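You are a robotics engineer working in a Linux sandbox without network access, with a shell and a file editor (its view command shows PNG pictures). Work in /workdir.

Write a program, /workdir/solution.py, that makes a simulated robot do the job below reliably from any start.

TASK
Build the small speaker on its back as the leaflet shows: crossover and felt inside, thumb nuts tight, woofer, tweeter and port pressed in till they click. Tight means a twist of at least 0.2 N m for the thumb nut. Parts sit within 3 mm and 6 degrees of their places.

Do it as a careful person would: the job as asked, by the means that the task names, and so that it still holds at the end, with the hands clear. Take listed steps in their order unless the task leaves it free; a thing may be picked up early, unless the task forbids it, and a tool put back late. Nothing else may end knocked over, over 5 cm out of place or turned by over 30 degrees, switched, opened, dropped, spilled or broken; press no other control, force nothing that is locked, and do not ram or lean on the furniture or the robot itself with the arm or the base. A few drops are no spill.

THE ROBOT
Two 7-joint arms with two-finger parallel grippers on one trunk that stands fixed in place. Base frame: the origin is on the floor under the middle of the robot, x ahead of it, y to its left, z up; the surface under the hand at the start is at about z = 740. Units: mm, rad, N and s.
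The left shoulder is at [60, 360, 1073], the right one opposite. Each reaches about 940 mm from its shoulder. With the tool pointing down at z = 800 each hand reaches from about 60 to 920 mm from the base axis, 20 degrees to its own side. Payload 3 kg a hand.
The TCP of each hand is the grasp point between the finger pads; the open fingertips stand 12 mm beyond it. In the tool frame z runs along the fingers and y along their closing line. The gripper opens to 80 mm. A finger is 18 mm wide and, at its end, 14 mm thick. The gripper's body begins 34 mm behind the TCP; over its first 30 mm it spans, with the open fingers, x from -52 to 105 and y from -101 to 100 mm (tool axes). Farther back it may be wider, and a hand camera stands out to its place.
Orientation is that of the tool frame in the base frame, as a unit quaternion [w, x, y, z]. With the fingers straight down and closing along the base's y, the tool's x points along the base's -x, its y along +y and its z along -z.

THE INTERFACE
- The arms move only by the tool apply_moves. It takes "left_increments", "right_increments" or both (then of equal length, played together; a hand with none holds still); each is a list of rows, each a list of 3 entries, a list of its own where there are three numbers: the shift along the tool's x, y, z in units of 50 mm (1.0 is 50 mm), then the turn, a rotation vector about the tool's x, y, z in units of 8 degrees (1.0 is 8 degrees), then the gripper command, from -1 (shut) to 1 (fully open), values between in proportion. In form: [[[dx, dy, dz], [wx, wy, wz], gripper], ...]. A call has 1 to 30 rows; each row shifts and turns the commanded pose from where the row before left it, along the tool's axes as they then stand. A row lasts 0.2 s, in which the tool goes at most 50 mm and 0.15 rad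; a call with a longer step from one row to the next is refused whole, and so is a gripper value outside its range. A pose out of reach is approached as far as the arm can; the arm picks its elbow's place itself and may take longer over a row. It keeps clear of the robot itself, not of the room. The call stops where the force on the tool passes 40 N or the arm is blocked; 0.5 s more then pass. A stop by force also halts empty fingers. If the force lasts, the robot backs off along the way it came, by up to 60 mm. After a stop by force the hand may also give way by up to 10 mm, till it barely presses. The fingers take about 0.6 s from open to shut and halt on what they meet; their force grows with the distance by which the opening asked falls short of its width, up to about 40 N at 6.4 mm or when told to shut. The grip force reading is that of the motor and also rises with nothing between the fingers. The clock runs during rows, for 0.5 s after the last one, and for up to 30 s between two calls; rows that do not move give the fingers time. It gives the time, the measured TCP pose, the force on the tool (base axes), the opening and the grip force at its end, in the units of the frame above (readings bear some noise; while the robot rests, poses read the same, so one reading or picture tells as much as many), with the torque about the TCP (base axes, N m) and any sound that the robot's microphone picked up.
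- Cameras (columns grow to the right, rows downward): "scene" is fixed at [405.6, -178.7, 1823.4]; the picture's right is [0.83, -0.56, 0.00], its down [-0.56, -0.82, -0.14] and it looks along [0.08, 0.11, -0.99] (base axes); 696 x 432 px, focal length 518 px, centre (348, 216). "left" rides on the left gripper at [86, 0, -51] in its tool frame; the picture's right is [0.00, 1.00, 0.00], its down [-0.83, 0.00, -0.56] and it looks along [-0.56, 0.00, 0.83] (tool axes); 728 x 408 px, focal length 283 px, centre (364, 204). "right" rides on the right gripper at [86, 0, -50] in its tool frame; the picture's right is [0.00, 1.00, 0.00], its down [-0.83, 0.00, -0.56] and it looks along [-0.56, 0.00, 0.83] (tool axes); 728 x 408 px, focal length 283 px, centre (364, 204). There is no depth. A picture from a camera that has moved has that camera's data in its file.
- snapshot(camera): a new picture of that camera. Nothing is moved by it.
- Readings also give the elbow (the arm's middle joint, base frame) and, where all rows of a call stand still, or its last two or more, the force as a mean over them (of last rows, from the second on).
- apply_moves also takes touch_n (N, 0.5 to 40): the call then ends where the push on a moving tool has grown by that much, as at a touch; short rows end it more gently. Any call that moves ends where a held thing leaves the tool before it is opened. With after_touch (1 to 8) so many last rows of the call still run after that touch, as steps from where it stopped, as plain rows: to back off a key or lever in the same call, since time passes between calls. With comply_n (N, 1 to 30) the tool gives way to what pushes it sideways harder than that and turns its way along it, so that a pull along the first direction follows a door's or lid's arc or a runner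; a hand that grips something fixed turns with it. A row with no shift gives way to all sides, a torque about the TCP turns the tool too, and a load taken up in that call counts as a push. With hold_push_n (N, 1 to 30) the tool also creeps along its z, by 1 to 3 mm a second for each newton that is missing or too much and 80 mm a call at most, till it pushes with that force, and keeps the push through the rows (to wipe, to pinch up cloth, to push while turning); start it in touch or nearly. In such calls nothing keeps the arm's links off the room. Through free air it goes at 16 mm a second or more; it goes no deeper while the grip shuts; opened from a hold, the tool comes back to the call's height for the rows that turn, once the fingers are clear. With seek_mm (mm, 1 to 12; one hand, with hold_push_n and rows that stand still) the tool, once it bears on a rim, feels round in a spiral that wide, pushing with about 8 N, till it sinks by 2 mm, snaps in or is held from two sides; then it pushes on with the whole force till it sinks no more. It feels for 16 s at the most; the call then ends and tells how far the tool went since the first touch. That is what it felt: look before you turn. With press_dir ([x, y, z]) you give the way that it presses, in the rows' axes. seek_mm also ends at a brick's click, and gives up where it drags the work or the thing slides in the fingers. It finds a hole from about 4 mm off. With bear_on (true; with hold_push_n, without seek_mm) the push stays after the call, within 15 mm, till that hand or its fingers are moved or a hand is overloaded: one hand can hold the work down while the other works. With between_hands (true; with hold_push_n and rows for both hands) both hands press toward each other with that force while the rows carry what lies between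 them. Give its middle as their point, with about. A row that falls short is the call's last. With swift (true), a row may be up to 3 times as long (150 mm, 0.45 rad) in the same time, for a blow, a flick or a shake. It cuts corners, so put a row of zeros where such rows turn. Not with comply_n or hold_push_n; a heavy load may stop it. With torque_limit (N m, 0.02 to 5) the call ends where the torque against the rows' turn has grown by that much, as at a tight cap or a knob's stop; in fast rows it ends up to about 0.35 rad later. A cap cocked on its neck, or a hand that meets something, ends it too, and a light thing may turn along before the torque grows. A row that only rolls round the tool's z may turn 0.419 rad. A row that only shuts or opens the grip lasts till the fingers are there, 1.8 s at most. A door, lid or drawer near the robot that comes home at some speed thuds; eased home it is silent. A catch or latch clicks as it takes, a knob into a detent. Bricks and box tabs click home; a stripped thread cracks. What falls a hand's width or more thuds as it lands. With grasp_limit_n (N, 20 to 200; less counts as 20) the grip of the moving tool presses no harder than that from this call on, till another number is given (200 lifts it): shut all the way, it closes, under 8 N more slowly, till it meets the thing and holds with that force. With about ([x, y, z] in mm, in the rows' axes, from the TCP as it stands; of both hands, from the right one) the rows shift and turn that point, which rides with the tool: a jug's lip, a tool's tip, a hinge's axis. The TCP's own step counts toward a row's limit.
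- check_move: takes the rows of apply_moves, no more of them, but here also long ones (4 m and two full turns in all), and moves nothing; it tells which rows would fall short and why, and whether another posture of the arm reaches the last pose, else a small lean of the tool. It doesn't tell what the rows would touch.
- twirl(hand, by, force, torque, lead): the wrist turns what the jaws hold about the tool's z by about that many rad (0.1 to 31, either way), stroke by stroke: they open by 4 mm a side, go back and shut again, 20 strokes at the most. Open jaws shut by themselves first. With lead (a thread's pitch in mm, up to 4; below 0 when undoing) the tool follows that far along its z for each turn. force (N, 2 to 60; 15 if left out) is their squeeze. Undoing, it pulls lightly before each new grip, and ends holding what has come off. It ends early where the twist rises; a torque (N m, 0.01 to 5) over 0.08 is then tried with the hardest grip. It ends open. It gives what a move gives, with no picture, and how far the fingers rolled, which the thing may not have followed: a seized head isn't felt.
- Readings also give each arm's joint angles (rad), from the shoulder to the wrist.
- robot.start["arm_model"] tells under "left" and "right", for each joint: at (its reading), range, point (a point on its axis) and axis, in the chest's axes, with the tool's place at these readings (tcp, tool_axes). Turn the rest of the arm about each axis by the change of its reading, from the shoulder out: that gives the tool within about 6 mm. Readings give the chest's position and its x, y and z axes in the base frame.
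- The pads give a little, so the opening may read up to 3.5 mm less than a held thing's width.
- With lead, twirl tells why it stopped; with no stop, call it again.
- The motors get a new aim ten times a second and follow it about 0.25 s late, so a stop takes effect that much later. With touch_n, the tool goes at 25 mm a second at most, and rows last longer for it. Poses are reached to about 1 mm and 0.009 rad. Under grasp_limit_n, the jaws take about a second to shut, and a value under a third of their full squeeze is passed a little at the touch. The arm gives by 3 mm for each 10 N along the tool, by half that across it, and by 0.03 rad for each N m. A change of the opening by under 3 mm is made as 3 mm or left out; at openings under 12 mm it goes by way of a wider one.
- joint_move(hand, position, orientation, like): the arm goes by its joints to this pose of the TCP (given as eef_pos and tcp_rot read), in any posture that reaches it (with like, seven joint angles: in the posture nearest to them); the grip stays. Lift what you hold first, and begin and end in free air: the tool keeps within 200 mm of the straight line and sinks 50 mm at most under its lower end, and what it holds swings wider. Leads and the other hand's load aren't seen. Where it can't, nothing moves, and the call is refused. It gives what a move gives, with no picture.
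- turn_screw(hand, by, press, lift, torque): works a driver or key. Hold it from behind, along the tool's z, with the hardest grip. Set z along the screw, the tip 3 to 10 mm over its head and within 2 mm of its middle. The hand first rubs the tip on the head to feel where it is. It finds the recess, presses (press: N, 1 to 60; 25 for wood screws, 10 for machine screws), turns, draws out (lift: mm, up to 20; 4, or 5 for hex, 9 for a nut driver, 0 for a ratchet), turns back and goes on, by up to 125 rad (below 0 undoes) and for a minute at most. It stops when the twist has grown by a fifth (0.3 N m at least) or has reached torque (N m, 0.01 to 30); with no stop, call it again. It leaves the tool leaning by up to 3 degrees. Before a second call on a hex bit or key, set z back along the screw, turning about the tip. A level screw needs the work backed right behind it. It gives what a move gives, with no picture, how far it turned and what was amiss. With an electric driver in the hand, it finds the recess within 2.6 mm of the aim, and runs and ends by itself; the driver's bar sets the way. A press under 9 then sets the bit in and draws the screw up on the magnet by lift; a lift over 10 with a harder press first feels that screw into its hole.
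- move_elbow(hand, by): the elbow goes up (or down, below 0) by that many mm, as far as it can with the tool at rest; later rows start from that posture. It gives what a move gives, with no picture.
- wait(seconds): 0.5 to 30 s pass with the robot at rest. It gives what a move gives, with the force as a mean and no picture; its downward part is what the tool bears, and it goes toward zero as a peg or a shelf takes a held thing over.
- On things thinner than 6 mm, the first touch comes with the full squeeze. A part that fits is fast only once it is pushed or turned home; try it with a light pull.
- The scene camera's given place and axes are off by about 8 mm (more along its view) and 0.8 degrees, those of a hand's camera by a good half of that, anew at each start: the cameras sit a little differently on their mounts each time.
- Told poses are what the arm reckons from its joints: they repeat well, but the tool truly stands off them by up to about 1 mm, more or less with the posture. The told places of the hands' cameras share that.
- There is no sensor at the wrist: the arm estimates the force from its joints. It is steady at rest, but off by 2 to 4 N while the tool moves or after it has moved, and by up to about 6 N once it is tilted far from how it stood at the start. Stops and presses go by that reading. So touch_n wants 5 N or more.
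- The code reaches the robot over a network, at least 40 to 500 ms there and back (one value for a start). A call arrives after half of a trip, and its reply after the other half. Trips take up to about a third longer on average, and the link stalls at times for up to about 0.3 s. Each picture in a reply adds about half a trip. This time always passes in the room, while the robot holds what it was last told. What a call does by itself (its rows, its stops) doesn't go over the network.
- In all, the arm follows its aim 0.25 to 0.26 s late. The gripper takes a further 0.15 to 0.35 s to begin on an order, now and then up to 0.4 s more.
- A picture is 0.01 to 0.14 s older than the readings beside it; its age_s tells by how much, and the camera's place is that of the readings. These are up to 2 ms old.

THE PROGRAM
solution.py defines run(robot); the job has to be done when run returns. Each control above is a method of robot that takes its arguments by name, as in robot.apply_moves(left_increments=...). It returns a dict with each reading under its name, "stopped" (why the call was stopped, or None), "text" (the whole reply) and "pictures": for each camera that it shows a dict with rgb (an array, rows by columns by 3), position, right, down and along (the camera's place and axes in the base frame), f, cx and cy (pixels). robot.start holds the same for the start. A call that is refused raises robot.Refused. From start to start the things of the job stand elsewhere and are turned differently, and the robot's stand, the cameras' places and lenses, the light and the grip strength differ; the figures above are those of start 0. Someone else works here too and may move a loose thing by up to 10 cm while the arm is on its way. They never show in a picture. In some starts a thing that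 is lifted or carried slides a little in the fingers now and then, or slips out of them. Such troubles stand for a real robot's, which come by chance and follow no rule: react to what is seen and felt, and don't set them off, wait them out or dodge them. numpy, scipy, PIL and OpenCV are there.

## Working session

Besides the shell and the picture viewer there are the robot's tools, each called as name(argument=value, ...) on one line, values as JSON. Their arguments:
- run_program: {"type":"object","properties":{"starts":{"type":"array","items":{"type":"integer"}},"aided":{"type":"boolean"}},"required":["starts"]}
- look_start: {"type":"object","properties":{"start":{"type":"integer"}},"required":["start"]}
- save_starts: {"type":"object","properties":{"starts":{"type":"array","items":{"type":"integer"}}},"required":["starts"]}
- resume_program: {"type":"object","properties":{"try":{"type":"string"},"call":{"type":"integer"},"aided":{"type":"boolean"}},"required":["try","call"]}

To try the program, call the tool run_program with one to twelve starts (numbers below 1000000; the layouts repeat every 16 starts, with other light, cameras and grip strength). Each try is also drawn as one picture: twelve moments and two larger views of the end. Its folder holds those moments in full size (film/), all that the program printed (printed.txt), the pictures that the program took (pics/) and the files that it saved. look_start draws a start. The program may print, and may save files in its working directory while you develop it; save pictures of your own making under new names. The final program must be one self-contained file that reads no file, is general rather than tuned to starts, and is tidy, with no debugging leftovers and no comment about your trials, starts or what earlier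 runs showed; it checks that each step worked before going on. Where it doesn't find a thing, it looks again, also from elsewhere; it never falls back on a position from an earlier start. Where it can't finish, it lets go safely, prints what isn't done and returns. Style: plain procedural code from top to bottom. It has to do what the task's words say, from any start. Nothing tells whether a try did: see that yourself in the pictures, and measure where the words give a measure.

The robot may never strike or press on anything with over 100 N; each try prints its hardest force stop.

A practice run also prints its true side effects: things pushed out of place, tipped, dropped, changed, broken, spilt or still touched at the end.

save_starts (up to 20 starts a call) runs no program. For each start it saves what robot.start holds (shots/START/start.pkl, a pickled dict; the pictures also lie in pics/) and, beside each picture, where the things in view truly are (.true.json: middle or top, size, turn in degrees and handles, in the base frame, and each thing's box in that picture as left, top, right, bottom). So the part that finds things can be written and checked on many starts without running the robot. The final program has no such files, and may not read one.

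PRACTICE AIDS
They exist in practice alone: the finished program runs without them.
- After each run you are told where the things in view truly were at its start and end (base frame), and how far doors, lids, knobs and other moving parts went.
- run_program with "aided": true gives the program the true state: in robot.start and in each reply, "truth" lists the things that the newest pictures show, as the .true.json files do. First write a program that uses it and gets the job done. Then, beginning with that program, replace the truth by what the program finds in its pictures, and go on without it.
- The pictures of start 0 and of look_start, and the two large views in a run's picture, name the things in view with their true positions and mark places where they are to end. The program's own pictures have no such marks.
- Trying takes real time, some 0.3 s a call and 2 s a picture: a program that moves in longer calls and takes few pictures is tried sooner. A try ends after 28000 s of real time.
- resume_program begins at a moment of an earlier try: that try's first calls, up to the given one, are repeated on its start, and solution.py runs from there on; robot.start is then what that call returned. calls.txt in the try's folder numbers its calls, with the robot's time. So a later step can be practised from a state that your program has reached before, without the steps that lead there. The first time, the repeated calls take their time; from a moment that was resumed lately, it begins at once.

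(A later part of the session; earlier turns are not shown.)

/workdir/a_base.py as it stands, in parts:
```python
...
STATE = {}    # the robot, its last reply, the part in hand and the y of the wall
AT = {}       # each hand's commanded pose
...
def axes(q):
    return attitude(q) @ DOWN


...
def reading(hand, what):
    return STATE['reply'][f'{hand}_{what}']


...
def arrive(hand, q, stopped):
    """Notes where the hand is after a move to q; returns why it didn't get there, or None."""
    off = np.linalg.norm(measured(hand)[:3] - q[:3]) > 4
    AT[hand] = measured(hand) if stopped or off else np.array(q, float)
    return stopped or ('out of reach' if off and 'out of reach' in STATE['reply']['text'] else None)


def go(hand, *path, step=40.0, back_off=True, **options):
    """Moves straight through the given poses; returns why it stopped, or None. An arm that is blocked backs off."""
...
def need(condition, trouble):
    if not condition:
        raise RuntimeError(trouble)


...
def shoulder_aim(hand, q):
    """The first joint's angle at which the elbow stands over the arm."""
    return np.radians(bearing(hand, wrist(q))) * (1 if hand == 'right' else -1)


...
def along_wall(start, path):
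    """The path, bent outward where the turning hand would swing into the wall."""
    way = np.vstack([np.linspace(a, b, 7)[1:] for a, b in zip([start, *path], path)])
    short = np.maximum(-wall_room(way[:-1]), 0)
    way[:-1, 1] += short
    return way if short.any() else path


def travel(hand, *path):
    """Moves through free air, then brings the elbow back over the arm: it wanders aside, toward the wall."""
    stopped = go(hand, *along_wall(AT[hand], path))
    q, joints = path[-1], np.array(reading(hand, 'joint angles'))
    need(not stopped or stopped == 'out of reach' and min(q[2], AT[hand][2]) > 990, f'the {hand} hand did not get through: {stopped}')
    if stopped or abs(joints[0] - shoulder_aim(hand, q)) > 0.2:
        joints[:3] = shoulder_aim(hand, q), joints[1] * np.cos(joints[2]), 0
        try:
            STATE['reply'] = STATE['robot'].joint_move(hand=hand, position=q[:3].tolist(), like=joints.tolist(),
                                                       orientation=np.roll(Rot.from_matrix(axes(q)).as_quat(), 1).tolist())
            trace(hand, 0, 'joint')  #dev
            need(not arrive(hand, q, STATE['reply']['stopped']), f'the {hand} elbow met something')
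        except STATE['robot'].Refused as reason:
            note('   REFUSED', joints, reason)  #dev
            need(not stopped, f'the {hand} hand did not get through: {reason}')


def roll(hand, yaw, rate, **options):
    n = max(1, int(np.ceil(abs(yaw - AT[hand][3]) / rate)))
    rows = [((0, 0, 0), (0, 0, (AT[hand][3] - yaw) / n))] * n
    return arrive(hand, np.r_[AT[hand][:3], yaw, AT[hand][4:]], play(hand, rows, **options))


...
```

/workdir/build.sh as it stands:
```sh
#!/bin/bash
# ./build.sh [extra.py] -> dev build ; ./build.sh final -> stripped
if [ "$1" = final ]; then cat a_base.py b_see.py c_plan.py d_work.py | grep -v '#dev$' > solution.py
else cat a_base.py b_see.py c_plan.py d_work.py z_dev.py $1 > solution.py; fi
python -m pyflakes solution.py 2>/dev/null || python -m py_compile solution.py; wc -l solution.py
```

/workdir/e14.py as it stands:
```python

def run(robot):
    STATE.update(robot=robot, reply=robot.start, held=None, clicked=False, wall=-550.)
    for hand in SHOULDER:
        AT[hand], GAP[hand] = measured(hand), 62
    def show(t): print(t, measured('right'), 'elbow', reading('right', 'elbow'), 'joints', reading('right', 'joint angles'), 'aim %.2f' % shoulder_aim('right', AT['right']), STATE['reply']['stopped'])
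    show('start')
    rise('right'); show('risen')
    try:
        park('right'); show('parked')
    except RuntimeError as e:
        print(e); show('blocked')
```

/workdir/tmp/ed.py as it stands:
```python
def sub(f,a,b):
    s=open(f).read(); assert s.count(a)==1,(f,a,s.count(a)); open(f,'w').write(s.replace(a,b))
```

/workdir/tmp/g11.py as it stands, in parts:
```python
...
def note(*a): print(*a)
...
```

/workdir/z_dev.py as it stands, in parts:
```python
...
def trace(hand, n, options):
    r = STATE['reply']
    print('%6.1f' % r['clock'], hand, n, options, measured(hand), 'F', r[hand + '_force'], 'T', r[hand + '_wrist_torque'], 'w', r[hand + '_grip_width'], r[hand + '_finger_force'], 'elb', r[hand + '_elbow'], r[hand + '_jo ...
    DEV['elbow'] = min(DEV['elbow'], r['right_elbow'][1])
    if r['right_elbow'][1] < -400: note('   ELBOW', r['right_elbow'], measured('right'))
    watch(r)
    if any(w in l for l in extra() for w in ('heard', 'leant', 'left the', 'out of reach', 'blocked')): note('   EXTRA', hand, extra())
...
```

```bash
cd /workdir && cat c_plan.py && cat tmp/u.py tmp/v.py tmp/g4.py
```

```text
# ---------------------------------------------------------------- planning

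def named(*names):
    return [t for t in THINGS if t['name'] in names]


def without(thing, things):
    return [t for t in things if t is not thing]


def small_parts():
    return named('crossover', 'felt', 'nut', 'port', 'woofer', 'tweeter')


def big_things():
    return named('cabinet', 'speaker', 'baffle', 'rest', 'rack', 'leaflet')


def speaker():
    """The cabinet, which goes by the name of speaker once it is closed."""
    return named('cabinet', 'speaker')[0]


def on_speaker(point, yaw=0):
    """A pose given in the cabinet's frame."""
    return pose(place(speaker()['x'], point), speaker()['x'][3] + yaw)


def gap_to(thing, points):
    """Level distance of points from a thing."""
    local = (points[..., :3] - thing['x'][:3]) @ turn([0, 0, thing['x'][3]])
    return np.min([outside(s[:5], local) for s in SOLIDS[thing['name']][:2]], 0)


def in_cabinet(x):
    return gap_to(speaker(), x) < -8 and x[2] < TABLE + 50


def distance_field(things, centre, half):
    """Signed distances from the things, in 3 mm cells over a square of the table."""
    origin = np.r_[centre[:2] - half, TABLE]
    heights = np.full((int(half / 1.5) + 1,) * 2, -99, np.float32)
    tops = [top - origin for t in things for top in footprint(t['name'], t['x'])]
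    for top in sorted(tops, key=lambda points: points[0, 2]):
        cv2.fillPoly(heights, [(top[:, 1::-1] / 3 * 16).round().astype(np.int32)], top[0, 2], shift=4)
    layers = []
    for z in range(0, 291, 3):
        solid = (heights > z).astype(np.uint8)
        level = cv2.distanceTransform(1 - solid, cv2.DIST_L2, 3) - cv2.distanceTransform(solid, cv2.DIST_L2, 3)
        level = 3 * np.clip(level, -30, 30) + 1.5 * solid
        layers.append(np.where(solid, np.maximum(level, z - heights), np.minimum(level - 1, z - heights)))
    return np.dstack(layers), origin


def forearm_points(hand, poses):
    """The middles of balls, 50 mm in radius, that fill the forearm's end. It bulges toward the other arm,
    but where the fingers point along the forearm the bulge may swing round, and is taken to hang down."""
    z, joint = axes(poses)[..., 2], wrist(poses)
    along = unit((joint - SHOULDER[hand]) * [1, 1, 0])
    for _ in range(3):
        out = unit(along - z * (along * z).sum(1, keepdims=True))
        arm = joint - 88 * out - SHOULDER[hand]
        length = np.linalg.norm(arm, axis=1, keepdims=True)
        pitch = np.arcsin(arm[:, 2:] / length) - np.arccos(np.minimum((length ** 2 + 47600) / (786 * length), 1)) - 0.21
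        along = unit(arm * [1, 1, 0]) * np.cos(pitch) + [0, 0, 1] * np.sin(pitch)
    in_line = ramp((along * z).sum(1, keepdims=True), 0.9, 0.96)
    bulge = unit(np.cross(z, out) * (1 if hand == 'left' else -1) + 2 * in_line * unit(z * z[:, 2:] - [0, 0, 1]))
    return np.stack([SHOULDER[hand] + arm + bulge * aside - along * back for aside, back in ((0, 0), (45, 0), (85, 0), (65, 80))], 1)


def clearance(field, hand, poses, gap):
    """How far hand and forearm stay from the things at each pose, and all but the fingers from the table."""
    distances, origin = field

    def distance(points):
        cells = np.clip((points - origin) / 3 + 0.5, 0, np.subtract(distances.shape, 1)).astype(int)
        return distances[cells[..., 0], cells[..., 1], cells[..., 2]].min(1)

    fingers, body = (poses[:, None, :3] + points @ axes(poses).transpose(0, 2, 1) for points in hand_points(gap))
    forearm = forearm_points(hand, poses)
    return np.min([distance(fingers), distance(body), distance(forearm) - 55, forearm[..., 2].min(1) - TABLE - 55,
                   2 * (body[..., 2].min(1) - TABLE - 3)], 0)


def stretch(hand, q):
    """The distance from the shoulder to the wrist, and how far the hand is rolled."""
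    arm = ((q[..., :3] - SHOULDER[hand])[..., None] * axes(q)).sum(-2) - [0, 0, 207]
    rough = q[..., 3] - bearing(hand, q)
    return (np.hypot(arm[..., 2], np.hypot(arm[..., 0], arm[..., 1]) - 88),
            rough + wrap(np.degrees(np.arctan2(-arm[..., 1], -arm[..., 0])) - rough))


def within_reach(hand, q):
    """The pose q, shifted as far as the arm's reach and the wall call for."""
    back = pose(5 * unit((SHOULDER[hand] - wrist(q)) * [1, 1, 0]))
    while stretch(hand, q)[0] > 705:
        q = q + back
    while stretch(hand, q)[0] < 215:
        q = q - back
    return q + pose([0, max(0, 10 - wall_room(q)), 0])


def strain(hand, q):
    """A cost for poses near the arm's limits, over 50 beyond them.
    The arm also has to stay off the parked hand, and the right one off the wall."""
    length, rolled = stretch(hand, q)
    if hand == 'left':
        beyond = np.maximum(-204 - rolled, rolled - 112)
    else:
        beyond = np.max([-112 - rolled, q[..., 3] - np.minimum(115, 250 + q[..., 1] / 2), -wall_room(q)], 0)
    arm = np.linspace((wrist(q) + SHOULDER[hand]) / 2, wrist(q), 4)
    across = 165 - abs(wrist(q)[..., 1] - SHOULDER[other(hand)][1])
    beyond = np.max([beyond, across, length - 715, 210 - apart(arm, np.array(PARK[other(hand)])).min(0)], 0)
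    cramped = np.maximum(300 + 5 * np.minimum(tilt(q), 40) - length, 0)
    return np.maximum(length - 698, 0) / 4 + cramped / 5 + abs(rolled) / 100 + (beyond > 0) * (50 + beyond)


def worth_of(room):
    return np.minimum(2 * room, 4 + 0.6 * np.minimum(room, 12))


def fitting_grasp(thing, things):
    """The best upright grasp by the right hand from which the part can be fitted: worth, hand, pose, clearance."""
    name, x = thing['name'], thing['x']
    height, _, gap, _ = GRIPS[name]
    yaws = x[3] + 90 + np.arange(-720, 720, 90 if name == 'crossover' else 180) if name in PERIOD else np.arange(-120, 120, 5)
    poses = np.array([pose(x[:3] + [0, 0, height], yaw) for yaw in yaws])
    room = clearance(distance_field(without(thing, things), x, 180), 'right', poses, gap)
    worth = worth_of(room) - strain('right', poses)
    return worth.max(), 'right', poses[worth.argmax()], room[worth.argmax()]


def by_board(thing):
    """A toppled crossover is taken by the edges of its board, across its level side."""
    return thing['name'] == 'crossover' and tilt(thing['x']) > 50


def level_side(x):
    """Which of a thing's x and y axes lies more nearly level."""
    return abs(attitude(x)[2, :2]).argmin()


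def opening(thing):
    return (80, 58)[level_side(thing['x'])] if by_board(thing) else GRIPS[thing['name']][2]


def slanted_poses(thing, choices):
    """Grasps for choices of yaw, lean ahead, lean aside and shift off the middle, and a cost for each.
    The choices tell how the hand stands once the part is turned upright."""
    name, x = thing['name'], thing['x']
    yaw, lean, cant, shift = choices.T
    ahead = np.c_[np.cos(np.radians(yaw)), np.sin(np.radians(yaw))]
    poses = np.c_[ahead * shift[:, None], np.zeros(len(yaw)), yaw, ahead * lean[:, None] + ahead[:, ::-1] * [-1, 1] * cant[:, None]]
    waist = SOLIDS[name][0][6] / 2 if thing.get('cramped') or by_board(thing) else GRIPS[name][1]
    poses = carried(poses, np.zeros(6), np.r_[place(x, (0, 0, waist)), 0, x[4:] - righted(thing)[4:]])
    tools = axes(poses)
    poses[:, :3] -= tools[:, :, 2] * (4 + tilt(poses)[:, None] / 16)
    lowest = poses[:, 2] + (tools[:, 2] @ hand_points(opening(thing))[0].T).min(1)
    lift = np.maximum(0, corners(name, x)[:, 2].min() + 2.5 - lowest)
    poses[:, 2] = np.maximum(poses[:, 2] + lift, (TABLE + 49) * in_cabinet(x))
    askew = abs(wrap(yaw - x[3], 90)) if name == 'felt' else 0
    if by_board(thing):
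        askew = 2 * np.degrees(np.arccos(np.minimum(abs(tools[:, :, 1] @ attitude(x)[:, level_side(x)]), 1)))
    return poses, np.maximum(abs(lean), tilt(poses)) / 10 + abs(cant) / 4 + abs(shift) / 12 + lift / 3 + np.maximum(lift - 8, 0) + askew / 6 + 50 * (askew > 20)


def any_grasp(thing, things):
    """The best grasp by either hand at any slant, to put a part somewhere handier: worth, hand, pose, clearance."""
    field = distance_field(without(thing, things), thing['x'], 330)
    gap, shift = opening(thing), 22 * (thing['name'] == 'felt')
    back, forth = (52, 24) if tilt(thing['x']) > 20 else (60, 28)
    best = []
    for hand in SHOULDER:
        def cost(choices):
            poses, costs = slanted_poses(thing, choices)
            costs = costs + strain(hand, poses) + 500
            likely = np.argsort(costs)[:max(60, (costs < 550).sum())][:2000]
            costs[likely] -= worth_of(clearance(field, hand, poses[likely], gap)) + 500
            return costs

        choice = cheapest(cost, [-245, -back, -12, -shift], [120, forth, 12, shift], 4000)[None]
        poses = slanted_poses(thing, choice)[0]
        best.append((-cost(choice)[0], hand, poses[0], clearance(field, hand, poses, gap)[0]))
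    return max(best, key=lambda grasp: grasp[0])


def righted(thing):
    """A part's pose on the table when it has been turned upright as far as one grasp can, or not at all if it lies cramped."""
    x = thing['x']
    angle = 0 if thing.get('cramped') else 76 if tilt(x) > 125 else 68
    x = np.r_[x[:4], x[4:] * max(0, 1 - angle / max(tilt(x), 1))]
    return at_height(x, x[2] + TABLE - corners(thing['name'], x)[:, 2].min())


def free_spot(thing, hand, grasp, things):
    """The hand's pose that sets a part down in the clear, off the table's edge and within the right hand's reach.
    A part that lay cramped is also turned so that the next grasp can stand it up."""
    spots = grid(400, 720, -400, 170, TABLE, 15).reshape(-1, 3)
    space = np.min([gap_to(t, spots) - 40 * (t['name'] in ('cabinet', 'speaker', 'rack', 'leaflet')) for t in things], 0)
    space = np.minimum(space, spots[:, 0] - 355)
    fitting = np.c_[spots + [0, 0, 20], np.zeros((len(spots), 3))]
    base = np.minimum(space, 75) - apart(spots, thing['x']) / 25 - np.maximum(abs(stretch('right', fitting)[0] - 525) - 145, 0)
    field = distance_field(things, np.array([560, -110]), 450)
    grasp = carried(grasp, thing['x'], righted(thing))
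    best = []
    for angle in range(-90, 91, 15):
        poses = carried(grasp, pose([*thing['x'][:2], TABLE]), np.c_[spots, np.tile([angle, 0, 0], (len(spots), 1))])
        worth = base - 5 * strain(hand, poses) - abs(angle) / 30
        likely = np.argsort(-worth)[:100]
        worth = worth[likely] + 4 * np.minimum(clearance(field, hand, poses[likely], opening(thing)), 14)
        q = poses[likely[worth.argmax()]]
        ease = any_grasp(dict(name=thing['name'], x=carried(thing['x'], grasp, q)), things)[0] if thing.get('cramped') else 0
        best.append((worth.max() + 3 * ease, q))
    return max(best, key=lambda spot: spot[0])[1]


def way_round(hand, start, end):
    """The poses through which to carry a part so that it passes over the speaker as little as can be."""
    x = speaker()['x']
    level = ((end[:3] - x[:3]) @ attitude(x))[1]
    stops = [place(x, (side, along, 0)) for side in (105, -105) for along in (140, level, -140)]
    stops = [q for q in (np.r_[stop[:2], end[2:]] for stop in stops) if strain(hand, q) < 50]

    def cost(way):
        legs = zip([start, *way], [*way, end])
        return sum(15 + apart(a, b) * (1 + 12 * np.mean(gap_to(speaker(), np.linspace(a, b, 40)) < 20)) for a, b in legs)

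    return [*min((way for n in range(4) for way in permutations(stops, n)), key=cost), end]


def sweep(cabinet, goal):
    return [dict(name='cabinet', x=x) for x in np.linspace(cabinet['x'], goal, 5)]


def cabinet_goal():
    """Where the cabinet should stand, so that its studs are in reach and no part is stuck behind it,
    and the parts that are in the way of that."""
    cabinet = speaker()
    fixed = without(cabinet, big_things())
    stuck = [t for t in small_parts() if fitting_grasp(t, big_things())[0] < 4 and any_grasp(t, big_things())[3] < 5]
    options = []
    for back, aside in [(0, 0)] + [(back, aside) for back in range(25, 176, 25) for aside in (0, -30, 30)]:
        goal = cabinet['x'] + pose([-back, aside, 0])
        way = sweep(cabinet, goal)
        studs = np.array([pose(place(goal, (*s, 100))) for s in STUDS])
        bumps = back and any(gap_to(t, place(w['x'], contour(BOX, 0)[0])).min() < 8 for t in fixed for w in way)
        in_way = [t for t in small_parts() if back and min(gap_to(w, t['x']) for w in way) < min(65, gap_to(cabinet, t['x']) - 5)]
        cost = back / 40 + abs(aside) / 40 + 2 * len(in_way) + 3 * (back > 0) + max(0, stretch('right', studs)[0].max() - 690)
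        options.append((cost + 500 * bumps + 30 * sum(any(t is s for s in stuck) for t in in_way), goal, in_way))
    best = (np.inf,)
    for cost, goal, in_way in sorted(options, key=lambda option: option[0])[:10]:
        if cost < best[0]:
            cost += sum(25 for t in stuck if any_grasp(t, fixed + [dict(name='cabinet', x=goal)])[3] < 5)
            best = min(best, (cost, goal, in_way), key=lambda option: option[0])
    return best[1:]


exec(open('tmp/v.py').read())
def unaided(run):
    F = pics_of(run)
    for hand, fs in (('left', F[:2]), ('right', F[2:6])):
        P = [load_pic(f) for f in fs]; calibrate(hand, P); learn_tone(hand, [as_view(hand, p, 80) for p in P])
    return F
def pic(run, n, gap=80, hand='right'): return add_tints(hand, as_view(hand, load_pic(f'{run}/pics/{n:03d}_{hand}.png'), gap))
def note(*a): print(*a)
def off_truth(*a): return ''
exec(open('lib.py').read())
import sys
def view_at(run,t):
    K=use_run(run); i=[j for j,k in enumerate(K) if abs(k['clock']-t)<.15]
    i=i[-1]; k=K[i]; f=pics_of(run)[i]; return add_tints(k['hand'],as_view(k['hand'],load_pic(f),k['gap'])),k
def truths(k,*names): return [(NAME[t['name']],tpose(t)) for t in k['truth'] or [] if NAME.get(t['name']) in names]
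def sheet(ims,n=2,path='tmp/a.png'):
    ims=list(ims)+[np.zeros_like(ims[0])]*(-len(ims)%n)
    Image.fromarray(np.vstack([np.hstack(ims[i:i+n]) for i in range(0,len(ims),n)])).save(path)
exec(open('tmp/u.py').read())
R = 'runs/059_start%s' % sys.argv[1]; F = pics_of(R)
rows = []
for f in F:
    p = json.load(open(f.replace('.png', '.json'))); hand = f.split('_')[-1][:-4]
    told = Rot.from_matrix(np.array([p['right'], p['down'], p['along']]).T).as_matrix(); tool = told @ CAM_AXES.T
    tcp = np.array(p['position']) - tool @ CAM_AT[hand]
    q = as_pose(tcp, tool @ DOWN, 0)
    rows.append((int(os.path.basename(f).split('_')[0]), hand[0], q))
last = None
for n, h, q in rows[int(sys.argv[2]):]:
    if last is not None and np.linalg.norm(q[:3] - last[:3]) < 2: print('.', end=''); last = q; continue
    print('\n%d %s %s' % (n, h, np.round(q[:4]).astype(int)), end=''); last = q
```

```bash
cd /workdir && sed -n 1,330p d_work.py
```

```text
# ---------------------------------------------------------------- looking over the table

def search_table(name, views, foot, area=None):
    """Only parts of a bright colour are sought at the table's very edge, beyond which the dark robot shows."""
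    step = {'cabinet': 4, 'baffle': 4, 'crossover': 3, 'felt': 3}.get(name, 2)
    area = area or (260 if name in BRIGHT else 320, 1000, STATE['wall'] - 10, 300)
    return search(name, views, area, foot, np.arange(0, PERIOD.get(name, 1), 6), step)


def take_stock(views):
    """Finds all things anew, the large ones first; returns the names of the parts that it didn't find."""
    found, missing = [], []
    for name, area in (('leaflet', (700, 1080, -380, 130)), ('leaflet', (700, 1080, 280, 680)), ('rack', (480, 920, 80, 480))):
        x, score = search(name, masked(views, found), area, TABLE, np.arange(-102, -77, 3), 4)
        if score > 0.4:
            found.append(dict(name=name, x=search(name, masked(views, found), around(x, 6), TABLE, x[3] + np.arange(-2, 3), 1.5)[0]))
    closed = 'baffle' in FITTED
    x, score = search_table('baffle' if closed else 'cabinet', masked(views, found), TABLE + 78 * closed)
    note('stock cabinet', x, score)  #dev
    if THINGS:
        last = speaker()['x']
        x[3] = last[3] + wrap(x[3] - last[3], 180)
        if score < 0.4 or apart(x, last) < 8 and abs(x[3] - last[3]) < 5:
            x = last
    elif score < 0.4:
        return ['cabinet']
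    found.append(dict(name='speaker' if closed else 'cabinet', x=at_height(x, TABLE)))
    for name, count in {'baffle': 1, 'woofer': 1, 'crossover': 1, 'felt': 1, 'port': 1, 'tweeter': 1, 'nut': 4}.items():
        for _ in range(count - FITTED.count(name)):
            x, score = search_table(name, masked(views, found), TABLE + 22 * (name == 'baffle'))
            note('stock', name, x, '%.2f' % score, off_truth(name, x))  #dev
            if score > 0.42:
                known = not THINGS or any(apart(t['x'], x) < 10 and not t['doubt'] for t in named(name))
                found.append(dict(name=name, x=x, doubt=not known))
            else:
                missing.append(name)
    THINGS[:] = found + named('rest')
    return missing


def lookalikes(thing, z):
    """The things that a fallen part at height z could be mistaken for. On top of the speaker it is clear of the leaflets."""
    nuts = [dict(name='nut', x=on_speaker((*stud, 87))) for stud in TURNED]
    drivers = [dict(name=name, x=on_speaker(SEATS[name])) for name in HOLES if name in FITTED]
    return without(thing, small_parts()) + nuts + drivers + (named('leaflet', 'rack') if z < TABLE + 70 else [])


def search_heights(thing, views, area=None):
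    """Seeks a part in the cabinet and on top of things as well."""
    levels = [(TABLE + foot, area) for foot in (0, 12, 31, 60)] + [(TABLE + 87, around(speaker()['x'], 115))]
    return max((search_table(kind, masked(views, lookalikes(thing, z)), z, part) for z, part in levels
                for kind in LOOKS if kind.endswith(thing['name'])), key=lambda result: result[1])


def seek_fallen(name, views, lost):
    """Notes where a missing part is to be examined. For one that doesn't show from afar,
    like the dark tweeter on the baffle, that is under the place where it left the hand."""
    thing = dict(name=name, doubt=True)
    x, score = search_heights(thing, masked(views, named('baffle', 'speaker') * (name == 'tweeter')))
    note('fallen', name, x, '%.2f' % score, off_truth(name, x))  #dev
    x = x if score > 0.28 or name not in lost else pose([*lost[name][:2], TABLE])
    if score > 0.15 or name in lost:
        on_top = 'baffle' in FITTED and gap_to(speaker(), x) < 0
        THINGS.append(dict(thing, x=at_height(x, TABLE + 78) if on_top else x))


def survey():
    """Looks over the whole table, and from further places while something is missing."""
    tours = [{'left': [(400, 130, 0, 0), (720, 130, 0, 0)],
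              'right': [(470, -330, 0, -20), (450, -60, 0, -20), (720, -60, 0, 0), (720, -320, 0, 0)]},
             {'left': [(330, 150, 0, 0), (620, 90, -90, 0)],
              'right': [(420, -200, 0, -28), (560, -240, 90, 0), (760, -200, 80, 0), (700, -330, -90, 0)]}]
    views, lost = [], {t['name']: t['x'] for t in small_parts() if t['doubt']}
    for tour in tours:
        for hand, stops in tour.items():
            park(other(hand))
            rise(hand)
            GAP[hand] = 80
            move(hand, within_reach(hand, at_height(AT[hand], 1040)))
            pictures = []
            for x, y, yaw, lean in stops:
                travel(hand, np.array([x, y, 1040, yaw, lean, 0.0]))
                pictures.append(snap(hand))
            if hand not in MOUNT:
                calibrate(hand, pictures)
                learn_tone(hand, [as_view(hand, p, 80) for p in pictures])
            views += [add_tints(hand, as_view(hand, p, 80)) for p in pictures]
        STATE['wall'] = find_wall(views)
        note('wall', STATE['wall'])  #dev
        missing = take_stock(views)
        if not missing:
            break
    need('cabinet' not in missing, 'the cabinet was not found')
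    for name in missing:
        seek_fallen(name, views, lost)


def locate_speaker(view):
    closed = 'baffle' in FITTED
    x = find('baffle' if closed else 'cabinet', view, at_height(speaker()['x'], TABLE + 78 * closed))
    need(x is not None, 'the cabinet is not where it was')
    speaker()['x'] = at_height(x, TABLE)


def view_speaker():
    """Measures where the speaker stands, from high enough to see all of it; returns that view."""
    x = speaker()['x']
    q = handiest('right', [pose(x[:3] + [0, 0, 220], x[3] + half) for half in range(-630, 631, 180)])
    GAP['right'] = 80
    hover('right', within_reach('right', carried(pose([-25, 0, 0]), pose([0, 0, 0]), q)))
    view = look('right')
    locate_speaker(view)
    return view


def apart_from_others(thing, views, x):
    """The views without what could be taken for a part at x, nor the cabinet or baffle beside which it lies."""
    beside = [t for t in named('cabinet', 'speaker', 'baffle') if gap_to(t, x) > 0 and x[2] < TABLE + 70]
    return masked(views, lookalikes(thing, x[2]) + beside)


def make_out(thing, views):
    """The pose of a part that may lie anyhow, or None. From afar, a part on top of something can seem
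    to lie on the table behind it, so a bright one is also sought by its colour at all heights."""
    name, guess = thing['name'], thing['x']
    if name in PERIOD:
        views = apart_from_others(thing, views, guess)
        return crossover_pose(views, guess) if name == 'crossover' else flat_pose(name, views, guess)[0]
    seen, score = search_heights(thing, views, around(guess, 110))
    note('  heights', name, seen, '%.2f' % score, 'guess', guess)  #dev
    elsewhere = name in BRIGHT and score > 0.3 and np.linalg.norm((seen - guess)[:3]) > 20
    starts = [guess, seen] if elsewhere else [guess]
    x, score = max((round_pose(name, apart_from_others(thing, views, x), x) for x in starts), key=lambda result: result[1])
    return x if score > 0.45 else None


def examine(thing):
    """Measures a part from three sides, which differ from try to try and face a wall that is near."""
    name, x = thing['name'], thing['x']
    sides = np.array([-50, 0, 50]) + (0, 15, -15)[STATE['try'] % 3] - 45 * ramp(x[1], -400, -500)

    def stops(hand):
        return np.array([pose(at_height(x, max(905, x[2] + 110))[:3] - turn([0, 0, yaw]) @ [40, 0, 0], yaw) for yaw in bearing(hand, x) + sides])

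    hand = min(('right', 'left'), key=lambda side: strain(side, stops(side)).max() + 10 * (side == 'left'))
    GAP[hand] = 80
    views = []
    for q in stops(hand):
        hover(hand, within_reach(hand, q))
        views.append(look(hand))
    x = make_out(thing, views)
    note('  raw', name, x)  #dev
    need(x is not None, f'the {name} could not be made out')
    for foot in (TABLE, TABLE + 22) if name == 'baffle' else (TABLE,):
        if tilt(x) < 4 and abs(x[2] - foot) < 7:
            x = fit(name, apart_from_others(thing, views, x), pose([*x[:2], foot], x[3]))[0]
    note('EXAMINE', name, x, off_truth(name, x))  #dev
    thing['x'] = x


# ---------------------------------------------------------------- picking up and putting down

def handiest(hand, poses):
    """Of some poses, the one that strains the arm least."""
    poses = np.array(poses)
    return poses[strain(hand, poses).argmin()]


def holding():
    held = STATE['held']
    return bool(held) and reading(held['hand'], 'grip_width') > 8 and reading(held['hand'], 'finger_force') > 5


def hover(hand, q):
    """Brings the hand over a pose, high enough to pass everything on the way.
    If the elbow would swing into the wall on the way down, the arm starts afresh from its parking place."""
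    park(other(hand))
    rise(hand)
    way = way_round(hand, AT[hand], q) if holding() and STATE['held']['thing']['name'] != 'baffle' else [q]
    poses = np.vstack([np.linspace(a, b, 15) for a, b in zip([AT[hand], *way], way)])
    field = distance_field(big_things(), np.array([650, -100]), 480)
    for z in np.arange(900 + 1.5 * tilt(poses).max(), 1100, 20):
        poses[:, 2] = z
        if clearance(field, hand, poses, 80).min() > 15:
            break
    travel(hand, at_height(AT[hand], max(z, AT[hand][2])), *[at_height(stop, max(z, q[2])) for stop in way])
    if wall_room(q) < 60 and reading(hand, 'joint angles')[0] < shoulder_aim(hand, q) - 0.2:
        note('   AFRESH', reading(hand, 'joint angles'))  #dev
        park(hand)
        travel(hand, at_height(q, max(z, q[2])))
    note('hover', hand, q, len(way), 'err', measured(hand) - AT[hand], 'elbow', reading(hand, 'elbow'))  #dev


def pick(thing, hand, q):
    """Corrects the grasp q by a close look, unless the part has just been examined, and shuts the fingers on it."""
    name, examined = thing['name'], thing['doubt']
    GAP[hand] = opening(thing)
    hover(hand, q)
    thing['doubt'] = True
    if not examined:
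        descend(hand, q[2] + (75 if name == 'baffle' else 30))
        x = find(name, look(hand), thing['x'])
        x = thing['x'] if x is None and STATE['try'] > 2 else x
        need(x is not None and apart(x, thing['x']) < 12, f'the {name} is not where it was')
        q, thing['x'] = carried(q, thing['x'], x), x
        move(hand, at_height(q, AT[hand][2]))
    descend(hand, q[2] - 5 * in_cabinet(thing['x']), slack=3 + tilt(q) / 8 + 5 * examined)
    STATE['held'] = dict(thing=thing, hand=hand, grasp=at_height(q, measured(hand)[2]))
    width = grip(hand, 0)
    note('picked', name, hand, q, 'err', measured(hand) - q, 'width', width, reading(hand, 'force'))  #dev
    need(width > (12 if examined else GRIPS[name][3] - 4), f'the fingers missed the {name}')


def let_go(hand, gap):
    STATE['held'] = None
    grip(hand, gap)
    rise(hand)


def put_down(keep_free=()):
    """Sets the part in hand on a free spot of the table, or the baffle back on its rest."""
    thing, hand, grasp = (STATE['held'][key] for key in ('thing', 'hand', 'grasp'))
    rise(hand)
    if thing['name'] == 'baffle':
        q = baffle_grasp(at_height(named('rest')[0]['x'], TABLE + 22), grasp[3] - thing['x'][3])
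    else:
        q = free_spot(thing, hand, grasp, without(thing, THINGS) + list(keep_free))
    hover(hand, q)
    lower(hand, q[2] + 8)
    lower(hand, q[2] - 3 * (tilt(thing['x']) > 0), slack=12, touch=6)
    note('put down', thing['name'], q, 'z', AT[hand][2], reading(hand, 'force'))  #dev
    need(holding(), f"the {thing['name']} slipped out")
    gap = opening(thing)
    thing['x'] = at_height(pose(carried(thing['x'], grasp, q)[:3], thing['x'][3] + q[3] - grasp[3]), TABLE + 22 * (thing['name'] == 'baffle'))
    let_go(hand, gap)


def shift(thing, grasp, keep_free):
    doubt = thing['doubt']
    pick(thing, *grasp[1:3])
    put_down(keep_free)
    thing['doubt'] = doubt


def relocate(thing, keep_free=()):
    """Moves a part to where the right hand can take it upright, after any small part that hinders that.
    A toppled part with no room for the hand to turn it is only brought into the clear."""
    thing['cramped'], x = False, thing['x']
    if tilt(x) > 170:
        ways_over = [np.r_[x[:4], turn([0, 0, angle])[:2, :2] @ x[4:]] for angle in range(0, 360, 90)]
        thing['x'] = max(ways_over, key=lambda way: any_grasp(dict(thing, x=way), without(thing, THINGS))[0])
    grasp = any_grasp(thing, THINGS)
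    toppled = by_board(thing) or thing['name'] in PROFILES and tilt(thing['x']) > 20
    if toppled and grasp[0] < (1 if grasp[3] < 6 else -12):
        thing['cramped'] = True
        plain = any_grasp(thing, THINGS)
        thing['cramped'] = plain[0] > grasp[0] + 2
        grasp = plain if thing['cramped'] else grasp
    if grasp[3] < 6:
        freer = any_grasp(thing, big_things())
        for part in without(thing, small_parts()):
            room = clearance(distance_field([part], thing['x'], 240), freer[1], freer[2][None], opening(thing))[0]
            if freer[3] > grasp[3] + 2 and room < 6:
                shift(part, any_grasp(part, THINGS), keep_free)
        grasp = any_grasp(thing, THINGS)
    note('relocate', thing['name'], thing['x'], 'CRAMPED' * int(thing['cramped']), '%.1f %s %s %.1f' % grasp)  #dev
    need(grasp[0] > -45, f"no hand can get at the {thing['name']}")
    shift(thing, grasp, keep_free)


def place_cabinet():
    """Pulls the cabinet nearer by its end wall, where it is out of reach or shuts a part in."""
    goal, in_way = cabinet_goal()
    note('cabinet goal', goal - speaker()['x'], [t['name'] for t in in_way])  #dev
    if apart(goal, speaker()['x']) < 1:
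        return
    for thing in in_way:
        relocate(thing, sweep(speaker(), goal))
    view_speaker()
    x = speaker()['x']
    wall = min(place(x, [(0, 94, 74), (0, -94, 74)]), key=lambda point: point[0])
    q = handiest('right', [pose(wall, x[3] + half) for half in range(-540, 541, 180)])
    GAP['right'] = 40
    hover('right', q)
    descend('right', q[2])
    need(4 < grip('right', 0) < 14, "the fingers missed the cabinet's wall")
    move('right', q + pose([*(goal - x)[:2], 0]), step=8)
    speaker()['x'] = pose(goal[:3], x[3])
    let_go('right', 40)
    view_speaker()


def baffle_grasp(x, yaw):
    """The fingers go into the woofer's and the tweeter's hole."""
    q = carried(pose((0, 11.4, GRIPS['baffle'][0]), yaw), pose([0, 0, 0]), x)
    return np.r_[q[:2], max(q[2], TABLE + 13.5), wrap(q[3]), q[4:]]


def look_in_hand():
    """Measures the part in the right hand; returns the view with that part masked out."""
    held = STATE['held']
    thing, view = held['thing'], look('right')
    hand = np.r_[view['tcp'], AT['right'][3:]]
    guess = carried(thing['x'], held['grasp'], hand)
    x, match = fit(thing['name'], [view], guess)
    sunk = max(fit(thing['name'], [view], guess - pose([0, 0, depth]))[1] for depth in (4, 7, 11))
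    note('in hand', thing['name'], x, 'moved', x - guess, 'match %.2f sunk %.2f' % (match, sunk), 'err', off_truth(thing['name'], x))  #dev
    need(holding() and match > max(0.2, sunk - 0.12), f"the {thing['name']} sits badly in the fingers")
    need('seen' not in held or apart(x, guess) < 3 and abs(x[3] - guess[3]) < 3, f"the {thing['name']} slid in the fingers")
    held.update(grasp=carried(hand, x, thing['x']), seen=True)
    return masked([view], [dict(thing, x=x)])[0]


def fetch(name):
    """Takes a part with the right hand, in the grasp from which it is fitted."""
    need(named(name), f'the {name} was not found')
    thing = max(named(name), key=lambda t: fitting_grasp(t, THINGS)[0])
    if name == 'baffle':
        if not named('rest'):
            THINGS.append(dict(name='rest', x=pose([*thing['x'][:2], TABLE], thing['x'][3])))
        options = np.array([[baffle_grasp(x, half) for x in (thing['x'], on_speaker(SEATS[name]))] for half in (0, 180)])
        q = min(options, key=lambda both: strain('right', both).sum())[0]
    else:
        if fitting_grasp(thing, THINGS)[0] < 4:
            relocate(thing)
        q = fitting_grasp(thing, THINGS)[2]
    pick(thing, 'right', q)
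    look_in_hand()
```

```bash
cd /workdir && sed -n 330,640p d_work.py
```

```text
# ---------------------------------------------------------------- fitting the parts

def stroke_ends(point):
    """The yaws between which the right hand can roll over a point, whole eighths of a turn apart like the nut's flats."""
    high = min(100, 240 + point[1] / 2)
    return high, high - 45 * min(4, (high - bearing('right', point) + 105) // 45)


def over_seat(seat):
    """The right hand's pose that puts the part in hand on a seat."""
    thing, grasp = STATE['held']['thing'], STATE['held']['grasp']
    x, twist = on_speaker(seat), grasp[3] - thing['x'][3]
    if thing['name'] == 'nut':
        yaws = [stroke_ends(x)[0] - twist]
    elif thing['name'] in PERIOD:
        yaws = x[3] + np.arange(-1440, 1441, PERIOD[thing['name']])
    else:
        yaws = x[3] - twist + np.arange(-630, 631, 180)
    return handiest('right', [carried(grasp, thing['x'], pose(x[:3], yaw)) for yaw in yaws])


def bring(name, seat):
    """Fetches a part and holds it just over the speaker, above its seat; returns the hand's height for the seat.
    The slanting view from there needs a good guess to start from, so the closed speaker is measured first."""
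    if 'baffle' in FITTED:
        view_speaker()
    fetch(name)
    q = over_seat(seat)
    need(strain('right', q) < 60, 'the speaker is out of reach')
    hover('right', q)
    descend('right', q[2] + 112 - seat[2])
    locate_speaker(look_in_hand())
    q = over_seat(seat)
    move('right', at_height(q, AT['right'][2]))
    return q[2]


def set_in(z, slack):
    """Lowers the part in hand to height z, feeling for the way in if it lands on a rim."""
    down = lower('right', z - 4, slack + 4, touch=6)
    note('set in', z, measured('right')[2] - z, reading('right', 'force'))  #dev
    if not down and holding():
        stay('right', 3, hold_push_n=8, seek_mm=4)
        AT['right'] = measured('right')
        note('  seek', AT['right'], AT['right'][2] - z, STATE['reply']['stopped'])  #dev
    need(holding() and measured('right')[2] < z + slack, 'the part did not go into its place')


def count_as_fitted(thing):
    FITTED.append(thing['name'])
    THINGS[:] = without(thing, THINGS)
    if thing['name'] == 'baffle':
        speaker()['name'] = 'speaker'


def is_at(name, x, within):
    seat = on_speaker(SEATS[name])
    return apart(x, seat) < within and abs(x[2] - seat[2]) < 3 and tilt(x) < 5 and abs(wrap(x[3] - seat[3], PERIOD[name])) < 5


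def confirm(name):
    """Looks whether the crossover or the felt, which was felt to be down, is still in its place."""
    view = view_speaker()
    x = find(name, view, on_speaker(SEATS[name]), least=0.8)
    note('CONFIRM', name, None if x is None else x - on_speaker(SEATS[name]), off_truth(name, on_speaker(SEATS[name])))  #dev
    need(x is not None and is_at(name, x, within=5), f'the {name} is not in its place')
    count_as_fitted(named(name)[0])


def fit_crossover():
    if 'crossover' not in FITTED:
        set_in(bring('crossover', SEATS['crossover']), slack=3.5)
        let_go('right', 40)
        confirm('crossover')


def felt_is_down():
    """Feels for the felt's top with the fingertips: on the ribs round its pocket it stands higher."""
    return lower('right', TABLE + 46, slack=6, touch=5) and measured('right')[2] > TABLE + 48


def fit_felt():
    """The fingers can only open while their thick part is over the rim, so the felt sinks the last bit by itself."""
    if 'felt' not in FITTED:
        bring('felt', SEATS['felt'])
        descend('right', TABLE + 62)
        grip('right', 59)
        need(grip('right', 24) < 30, 'the felt clings to the fingers')
        need(felt_is_down(), 'the felt is not down in its pocket')
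        note('felt top', measured('right'))  #dev
        let_go('right', 24)
        confirm('felt')


def fit_baffle():
    """The baffle only sinks to the cabinet's rim when all four studs have come through it."""
    if 'baffle' not in FITTED:
        set_in(bring('baffle', SEATS['baffle']), slack=2.5)
        count_as_fitted(STATE['held']['thing'])
        let_go('right', 78)


def tighten(stud, low):
    """Turns on in small steps, at most to the yaw low. The nut is tight when its flats force the fingers apart
    or the whole speaker turns along for more than one step: either takes about twice the twist that is asked for."""
    grip('right', 0)
    view, widths, swivels = look('right'), [], []
    while AT['right'][3] > low + 4:
        need(not roll('right', AT['right'][3] - 5, 5), 'the hand could not roll')
        TURNED[stud] += 5
        before, view = view, look('right')
        widths.append(reading('right', 'grip_width'))
        swivels.append(swivel(before, view, speaker()['x'], stud))
        note('  tighten', TURNED[stud], 'T %.2f swivel %.1f' % (reading('right', 'wrist_torque')[2], swivels[-1]), 'w', widths[-1], nut_truth())  #dev
        if widths[-1] - min(widths) > 0.65 or np.minimum(swivels[-3:], 3).sum() >= 4.5:
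            pivot = on_speaker((*stud, 0))
            speaker()['x'] = carried(speaker()['x'], pivot, pivot - [0, 0, 0, sum(swivels[-3:]), 0, 0])
            return True
    return False


def screw_down(stud):
    """Runs a nut down its six turns of thread stroke by stroke, and tightens it."""
    high, low = stroke_ends(on_speaker((*stud, 0)))
    GAP['right'] = 36
    hover('right', pose(on_speaker((*stud, 150))[:3], high))
    descend('right', TABLE + 145)
    view = look('right')
    locate_speaker(view)
    nut = find('nut', view, on_speaker((*stud, 93 - min(TURNED[stud] / 360, 6))), within=6, least=0.7)
    if nut is None and not TURNED[stud]:
        del TURNED[stud]
        FITTED.remove('nut')
    need(nut is not None, 'the nut is not on its stud')
    centre = pose([*nut[:2], TABLE + 88 + GRIPS['nut'][0]], high)
    move('right', at_height(centre, AT['right'][2]))
    descend('right', centre[2])
    note('screw', centre, high, low, nut_truth())  #dev
    limit = max(TURNED[stud], THREAD) + 540
    while True:
        need(grip('right', 19) > GRIPS['nut'][3] - 3, 'the fingers missed the nut')
        if TURNED[stud] < THREAD - 1:
            stopped = roll('right', max(low, high - THREAD + TURNED[stud]), 24)
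            TURNED[stud] += high - AT['right'][3]
            need(not stopped, f'the hand could not roll: {stopped}')
        note('stroke', int(TURNED[stud]), reading('right', 'wrist_torque'), reading('right', 'force'), reading('right', 'grip_width'), nut_truth())  #dev
        if TURNED[stud] >= THREAD - 1 and AT['right'][3] > low + 20 and tighten(stud, low):
            return let_go('right', 36)
        grip('right', 36)
        need(not roll('right', high, 24), 'the hand could not roll back')
        need(TURNED[stud] < limit, 'the nut does not seat')


def fit_nut(stud):
    if stud not in TURNED:
        set_in(bring('nut', (*stud, 93)), slack=3)
        count_as_fitted(STATE['held']['thing'])
        TURNED[stud] = 0
        let_go('right', 36)
    screw_down(stud)


def probe_hole(z, depth):
    """Lowers the part in hand slowly into its hole, where it reaches that depth with the hand at height z.
    If it lands on the rim, it is lifted and tried a little aside: rubbing round would tip so tall a part in the fingers."""
    aim = AT['right']
    ring = list(np.radians([0, 180, 60, 240, 120, 300]))
    while not lower('right', z - 4, slack=depth - 3, touch=6, step=2) and holding() and ring:
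        angle, lifted = ring.pop(0), AT['right'] + pose([0, 0, 4])
        note('  rim', measured('right')[2] - z, 'next', np.degrees(angle))  #dev
        move('right', lifted, at_height(nudged(aim, 2.3 * np.cos(angle), 2.3 * np.sin(angle)), lifted[2]))
    note('set in', z, measured('right')[2] - z, reading('right', 'force'))  #dev
    need(holding() and measured('right')[2] < z + depth - 7, 'the part did not go into its hole')


def fit_driver(name):
    """Sets the port, woofer or tweeter in its hole and pushes harder and harder until it clicks."""
    z = bring(name, SEATS[name])
    STATE['clicked'] = False
    probe_hole(z, 87 - SEATS[name][2])
    for push in (22, 30, 30):
        if not STATE['clicked']:
            stay('right', 8, hold_push_n=push)
            AT['right'] = measured('right')
            note('press', push, AT['right'], reading('right', 'force'), extra())  #dev
    need(STATE['clicked'], f'the {name} did not click')
    count_as_fitted(STATE['held']['thing'])
    let_go('right', GRIPS[name][2])


# ---------------------------------------------------------------- after a trouble

def free_hands():
    """Sets down whatever is held, opens the fingers and takes both hands up."""
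    held = STATE['held']
    if held:
        stay(held['hand'], 3)
        if holding():
            put_down()
        else:
            held['thing']['x'] = pose([*AT[held['hand']][:2], TABLE])
    STATE['held'] = None
    for hand in SHOULDER:
        if AT[hand][2] < 880 and GAP[hand] < reading(hand, 'grip_width') > 4:
            grip(hand, min(80, reading(hand, 'grip_width') + 12))
        rise(hand)


def drag_felt(x):
    """Drags the felt, which can't be gripped inside the cabinet, toward its pocket; returns whether it sank in."""
    seat = on_speaker(SEATS['felt'])
    twist = np.clip(wrap(seat[3] - x[3], 180), -30, 30)
    q = handiest('right', [pose(place(x, (0, 0, 26)) + [0, 0, 12], seat[3] + half - twist / 2) for half in range(-630, 631, 180)])
    GAP['right'] = 14
    hover('right', q)
    descend('right', q[2] + 8)
    lower('right', q[2] - 5, slack=10, touch=5)
    pull = (seat - x)[:2] + 7 * unit((seat - x)[:2])
    go('right', AT['right'] + pose([*pull, 0], twist), step=2, hold_push_n=5)
    AT['right'] = measured('right')
    move('right', AT['right'] + pose([0, 0, 6]))
    down = felt_is_down()
    rise('right')
    view_speaker()
    return down


def put_right(thing):
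    """Deals with a part that may have fallen: it stays if it is in its place, else it is stood upright on the table."""
    name = thing['name']
    for _ in range(7):
        examine(thing)
        x = thing['x']
        for stud in STUDS if name == 'nut' else []:
            if stud not in TURNED and apart(x, on_speaker((*stud, 0))) < 4 and x[2] > TABLE + 80:
                TURNED[stud] = 0
                return count_as_fitted(thing)
        if name in ('crossover', 'baffle') and is_at(name, x, within=2.7):
            return count_as_fitted(thing)
        if name == 'baffle' or tilt(x) == 0 and x[2] == TABLE:
            thing['doubt'] = False
            return
        if name != 'felt' or not in_cabinet(x) or x[2] > TABLE + 36:
            relocate(thing)
        elif drag_felt(x):
            return confirm(name)
    need(False, f'the {name} could not be stood upright')


def take_bearings():
    """Finds out how things stand, and gets them ready for the next step."""
    free_hands()
    survey()
    if not any(t['doubt'] for t in named('baffle')):
        view_speaker()
    for thing in named('baffle') + small_parts():
        if thing['doubt']:
            put_right(thing)
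    if 'baffle' not in FITTED:
        place_cabinet()


# ---------------------------------------------------------------- the job

def attempt(title, step, *details):
    """Does a step; after any trouble it takes its bearings and tries again."""
    for number in range(1, 11):
        if number > DEV['tries']: break  #dev
        STATE['try'] = number
        try:
            if number > 1 or not THINGS:
                take_bearings()
            note('STEP', title)  #dev
            step(*details)
            return True
        except (RuntimeError, STATE['robot'].Refused) as trouble:
            print(f'{title}: {trouble}')
            note('TROUBLE', title, trouble)  #dev
    return False


def run(robot):
    for memory in STATE, AT, GAP, MOUNT, TONE, THINGS, FITTED, TURNED:
        memory.clear()
    STATE.update(robot=robot, reply=robot.start, held=None, clicked=False, wall=-np.inf)
    for hand in SHOULDER:
        AT[hand], GAP[hand] = measured(hand), 80
    steps = [('crossover', fit_crossover), ('felt', fit_felt), ('baffle', fit_baffle)]
    steps += [(f'thumb nut {i + 1}', fit_nut, stud) for i, stud in enumerate(STUDS)]
    steps += [(name, fit_driver, name) for name in ('port', 'woofer', 'tweeter')]
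    steps = dev_steps(steps)  #dev
    while steps and attempt(*steps[0]):
        steps.pop(0)
    try:
        free_hands()
        for hand in SHOULDER:
            park(hand)
    except (RuntimeError, robot.Refused) as trouble:
        print(f'Clearing the hands: {trouble}')
    print('Not done: ' + ', '.join(step[0] for step in steps) if steps else 'The speaker is built.')
    dump()  #dev
```

```bash
cd /workdir && ls -d runs/06* && cat runs/06*_start375/printed.txt | tail -20; python - <<'E'
exec(open('tmp/ed.py').read())
old = open('a_base.py').read()
i = old.index('def travel(hand, *path):'); j = old.index('def roll(hand')
new = '''def elbow_aside(hand, q):
    return abs(reading(hand, 'joint angles')[0] - shoulder_aim(hand, q))


def right_elbow_up(hand, q):
    """Goes to q by the joints, in the posture that has the elbow over the arm; returns whether there is one."""
    joints = np.array(reading(hand, 'joint angles'))
    joints[:3] = shoulder_aim(hand, q), joints[1] * np.cos(joints[2]), 0
    try:
        STATE['reply'] = STATE['robot'].joint_move(hand=hand, position=q[:3].tolist(), like=joints.tolist(),
                                                   orientation=np.roll(Rot.from_matrix(axes(q)).as_quat(), 1).tolist())
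    except STATE['robot'].Refused as reason:
        note('   REFUSED', joints, reason)  #dev
        return False
    trace(hand, 0, 'joint')  #dev
    need(not arrive(hand, q, STATE['reply']['stopped']), f'the {hand} elbow met something')
    return True


def travel(hand, *path):
    """Moves through free air. The elbow wanders aside, toward the wall, so it is brought back before and after."""
    if elbow_aside(hand, AT[hand]) > 0.3:
        right_elbow_up(hand, AT[hand])
    q = path[-1]
    stopped = go(hand, *along_wall(AT[hand], path))
    if 'blocked' in (stopped or ''):
        right_elbow_up(hand, AT[hand])
    need(not stopped or stopped == 'out of reach' and min(q[2], AT[hand][2]) > 990, f'the {hand} hand did not get through: {stopped}')
    if stopped or elbow_aside(hand, q) > 0.2:
        need(right_elbow_up(hand, q) or not stopped, f'the {hand} hand cannot reach that far')


'''.replace('right_elbow_up', 'centre_elbow').replace("except STATE['robot'].Refused as reason:\n        note('   REFUSED', joints, reason)  #dev", "except STATE['robot'].Refused:\n        note('   REFUSED', joints)  #dev")
open('a_base.py', 'w').write(old[:i] + new + old[j:])
E
./build.sh e14.py; python tmp/g4.py 380 0 | tail -75 | head -50; tail -20 runs/059_start380/printed.txt
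```

```text
runs/060_start375
start [426.9  -4.7 765.  -43.   16.9 -26.8] elbow [135.1, -120.2, 1281.1] joints [1.433, 0.651, -0.527, 2.18, -0.333, 0.635, 2.009] aim 0.97 None
risen [427.3  -4.  947.6 -43.   16.9 -26.8] elbow [94.9, -217.0, 1364.9] joints [1.773, 0.262, -0.876, 2.208, -0.384, 0.99, 1.894] aim 0.97 None
the right hand did not get through: stopped in row 9 (right hand): the arm was blocked (forearm on something outside); the commanded pose is now the measured one
blocked [ 441.6  -42.2 1004.3  -38.7   15.1  -23.7] elbow [114.9, -294.1, 1388.0] joints [1.669, 0.014, -0.827, 2.246, -0.525, 1.091, 1.812] aim 0.89 None
1740 solution.py
932 r [ 720 -319 1040    0]
937 l [ 330  150 1041    0]
939 l [ 620   90 1040  -90]
944 r [ 419 -200 1041    0]
946 r [ 559 -239 1040   90]
948 r [ 759 -199 1040   80]
951 r [ 700 -329 1040  -90]
954 r [ 631 -117  960   -4]
956 r [578 -51 927 -22]
959 r [580 -85 928  28]
961 r [ 607 -105  928   78]
966 l [ 400  129 1040    0]
968 l [ 720  129 1040    0]
973 r [ 470 -330 1040    0]
976 r [ 449  -60 1040    0]
978 r [ 720  -60 1039    0]
980 r [ 719 -319 1040    0]
985 l [ 329  149 1041    0]
987 l [ 619   90 1040  -90]
993 r [ 420 -200 1040    0]
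995 r [ 559 -240 1040   90]
997 r [ 759 -200 1040   80]
1001 r [ 700 -330 1040  -90]
1003 r [ 631 -117  960   -4]
1005 r [576 -61 927  -7]
1008 r [586 -93 928  43]
1010 r [ 618 -106  927   93]
1015 l [ 400  130 1040    0]
1017 l [ 720  130 1040    0]
1022 r [ 470 -329 1040    0]
1025 r [ 450  -59 1040    0]
1027 r [ 720  -60 1040    0]
1029 r [ 720 -319 1040    0]
1034 l [ 330  150 1040    0]
1036 l [ 620   90 1041  -90]
1043 r [ 420 -200 1040    0]
1045 r [ 560 -240 1040   90]
1047 r [ 759 -200 1039   80]
1050 r [ 700 -330 1040  -90]
1052 r [ 631 -117  960   -4]
1054 r [585 -42 928 -37]
1057 r [577 -75 928  13]
1059 r [ 597 -101  928   63]
1064 l [ 400  129 1040    0]
1066 l [ 720  130 1040    0]
1071 r [ 469 -330 1041    0]
1074 r [ 450  -59 1041    0]
1076 r [ 719  -60 1040    0]
1078 r [ 720 -320 1040    0]
1083 l [ 330  149 1040    0]
thumb nut 1: a move of the right hand ended early: stopped in row 4 (right hand): the held thing left the tool; the commanded pose is now the measured one
woofer: the right hand did not get through: stopped in row 10 (right hand): the held thing left the tool; the commanded pose is now the measured one
woofer: the woofer could not be made out
woofer: the woofer could not be made out
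woofer: the woofer could not be made out
woofer: the woofer could not be made out
woofer: the woofer could not be made out
woofer: the woofer could not be made out
woofer: the woofer could not be made out
woofer: the woofer could not be made out
woofer: the woofer could not be made out
Not done: woofer, tweeter
```

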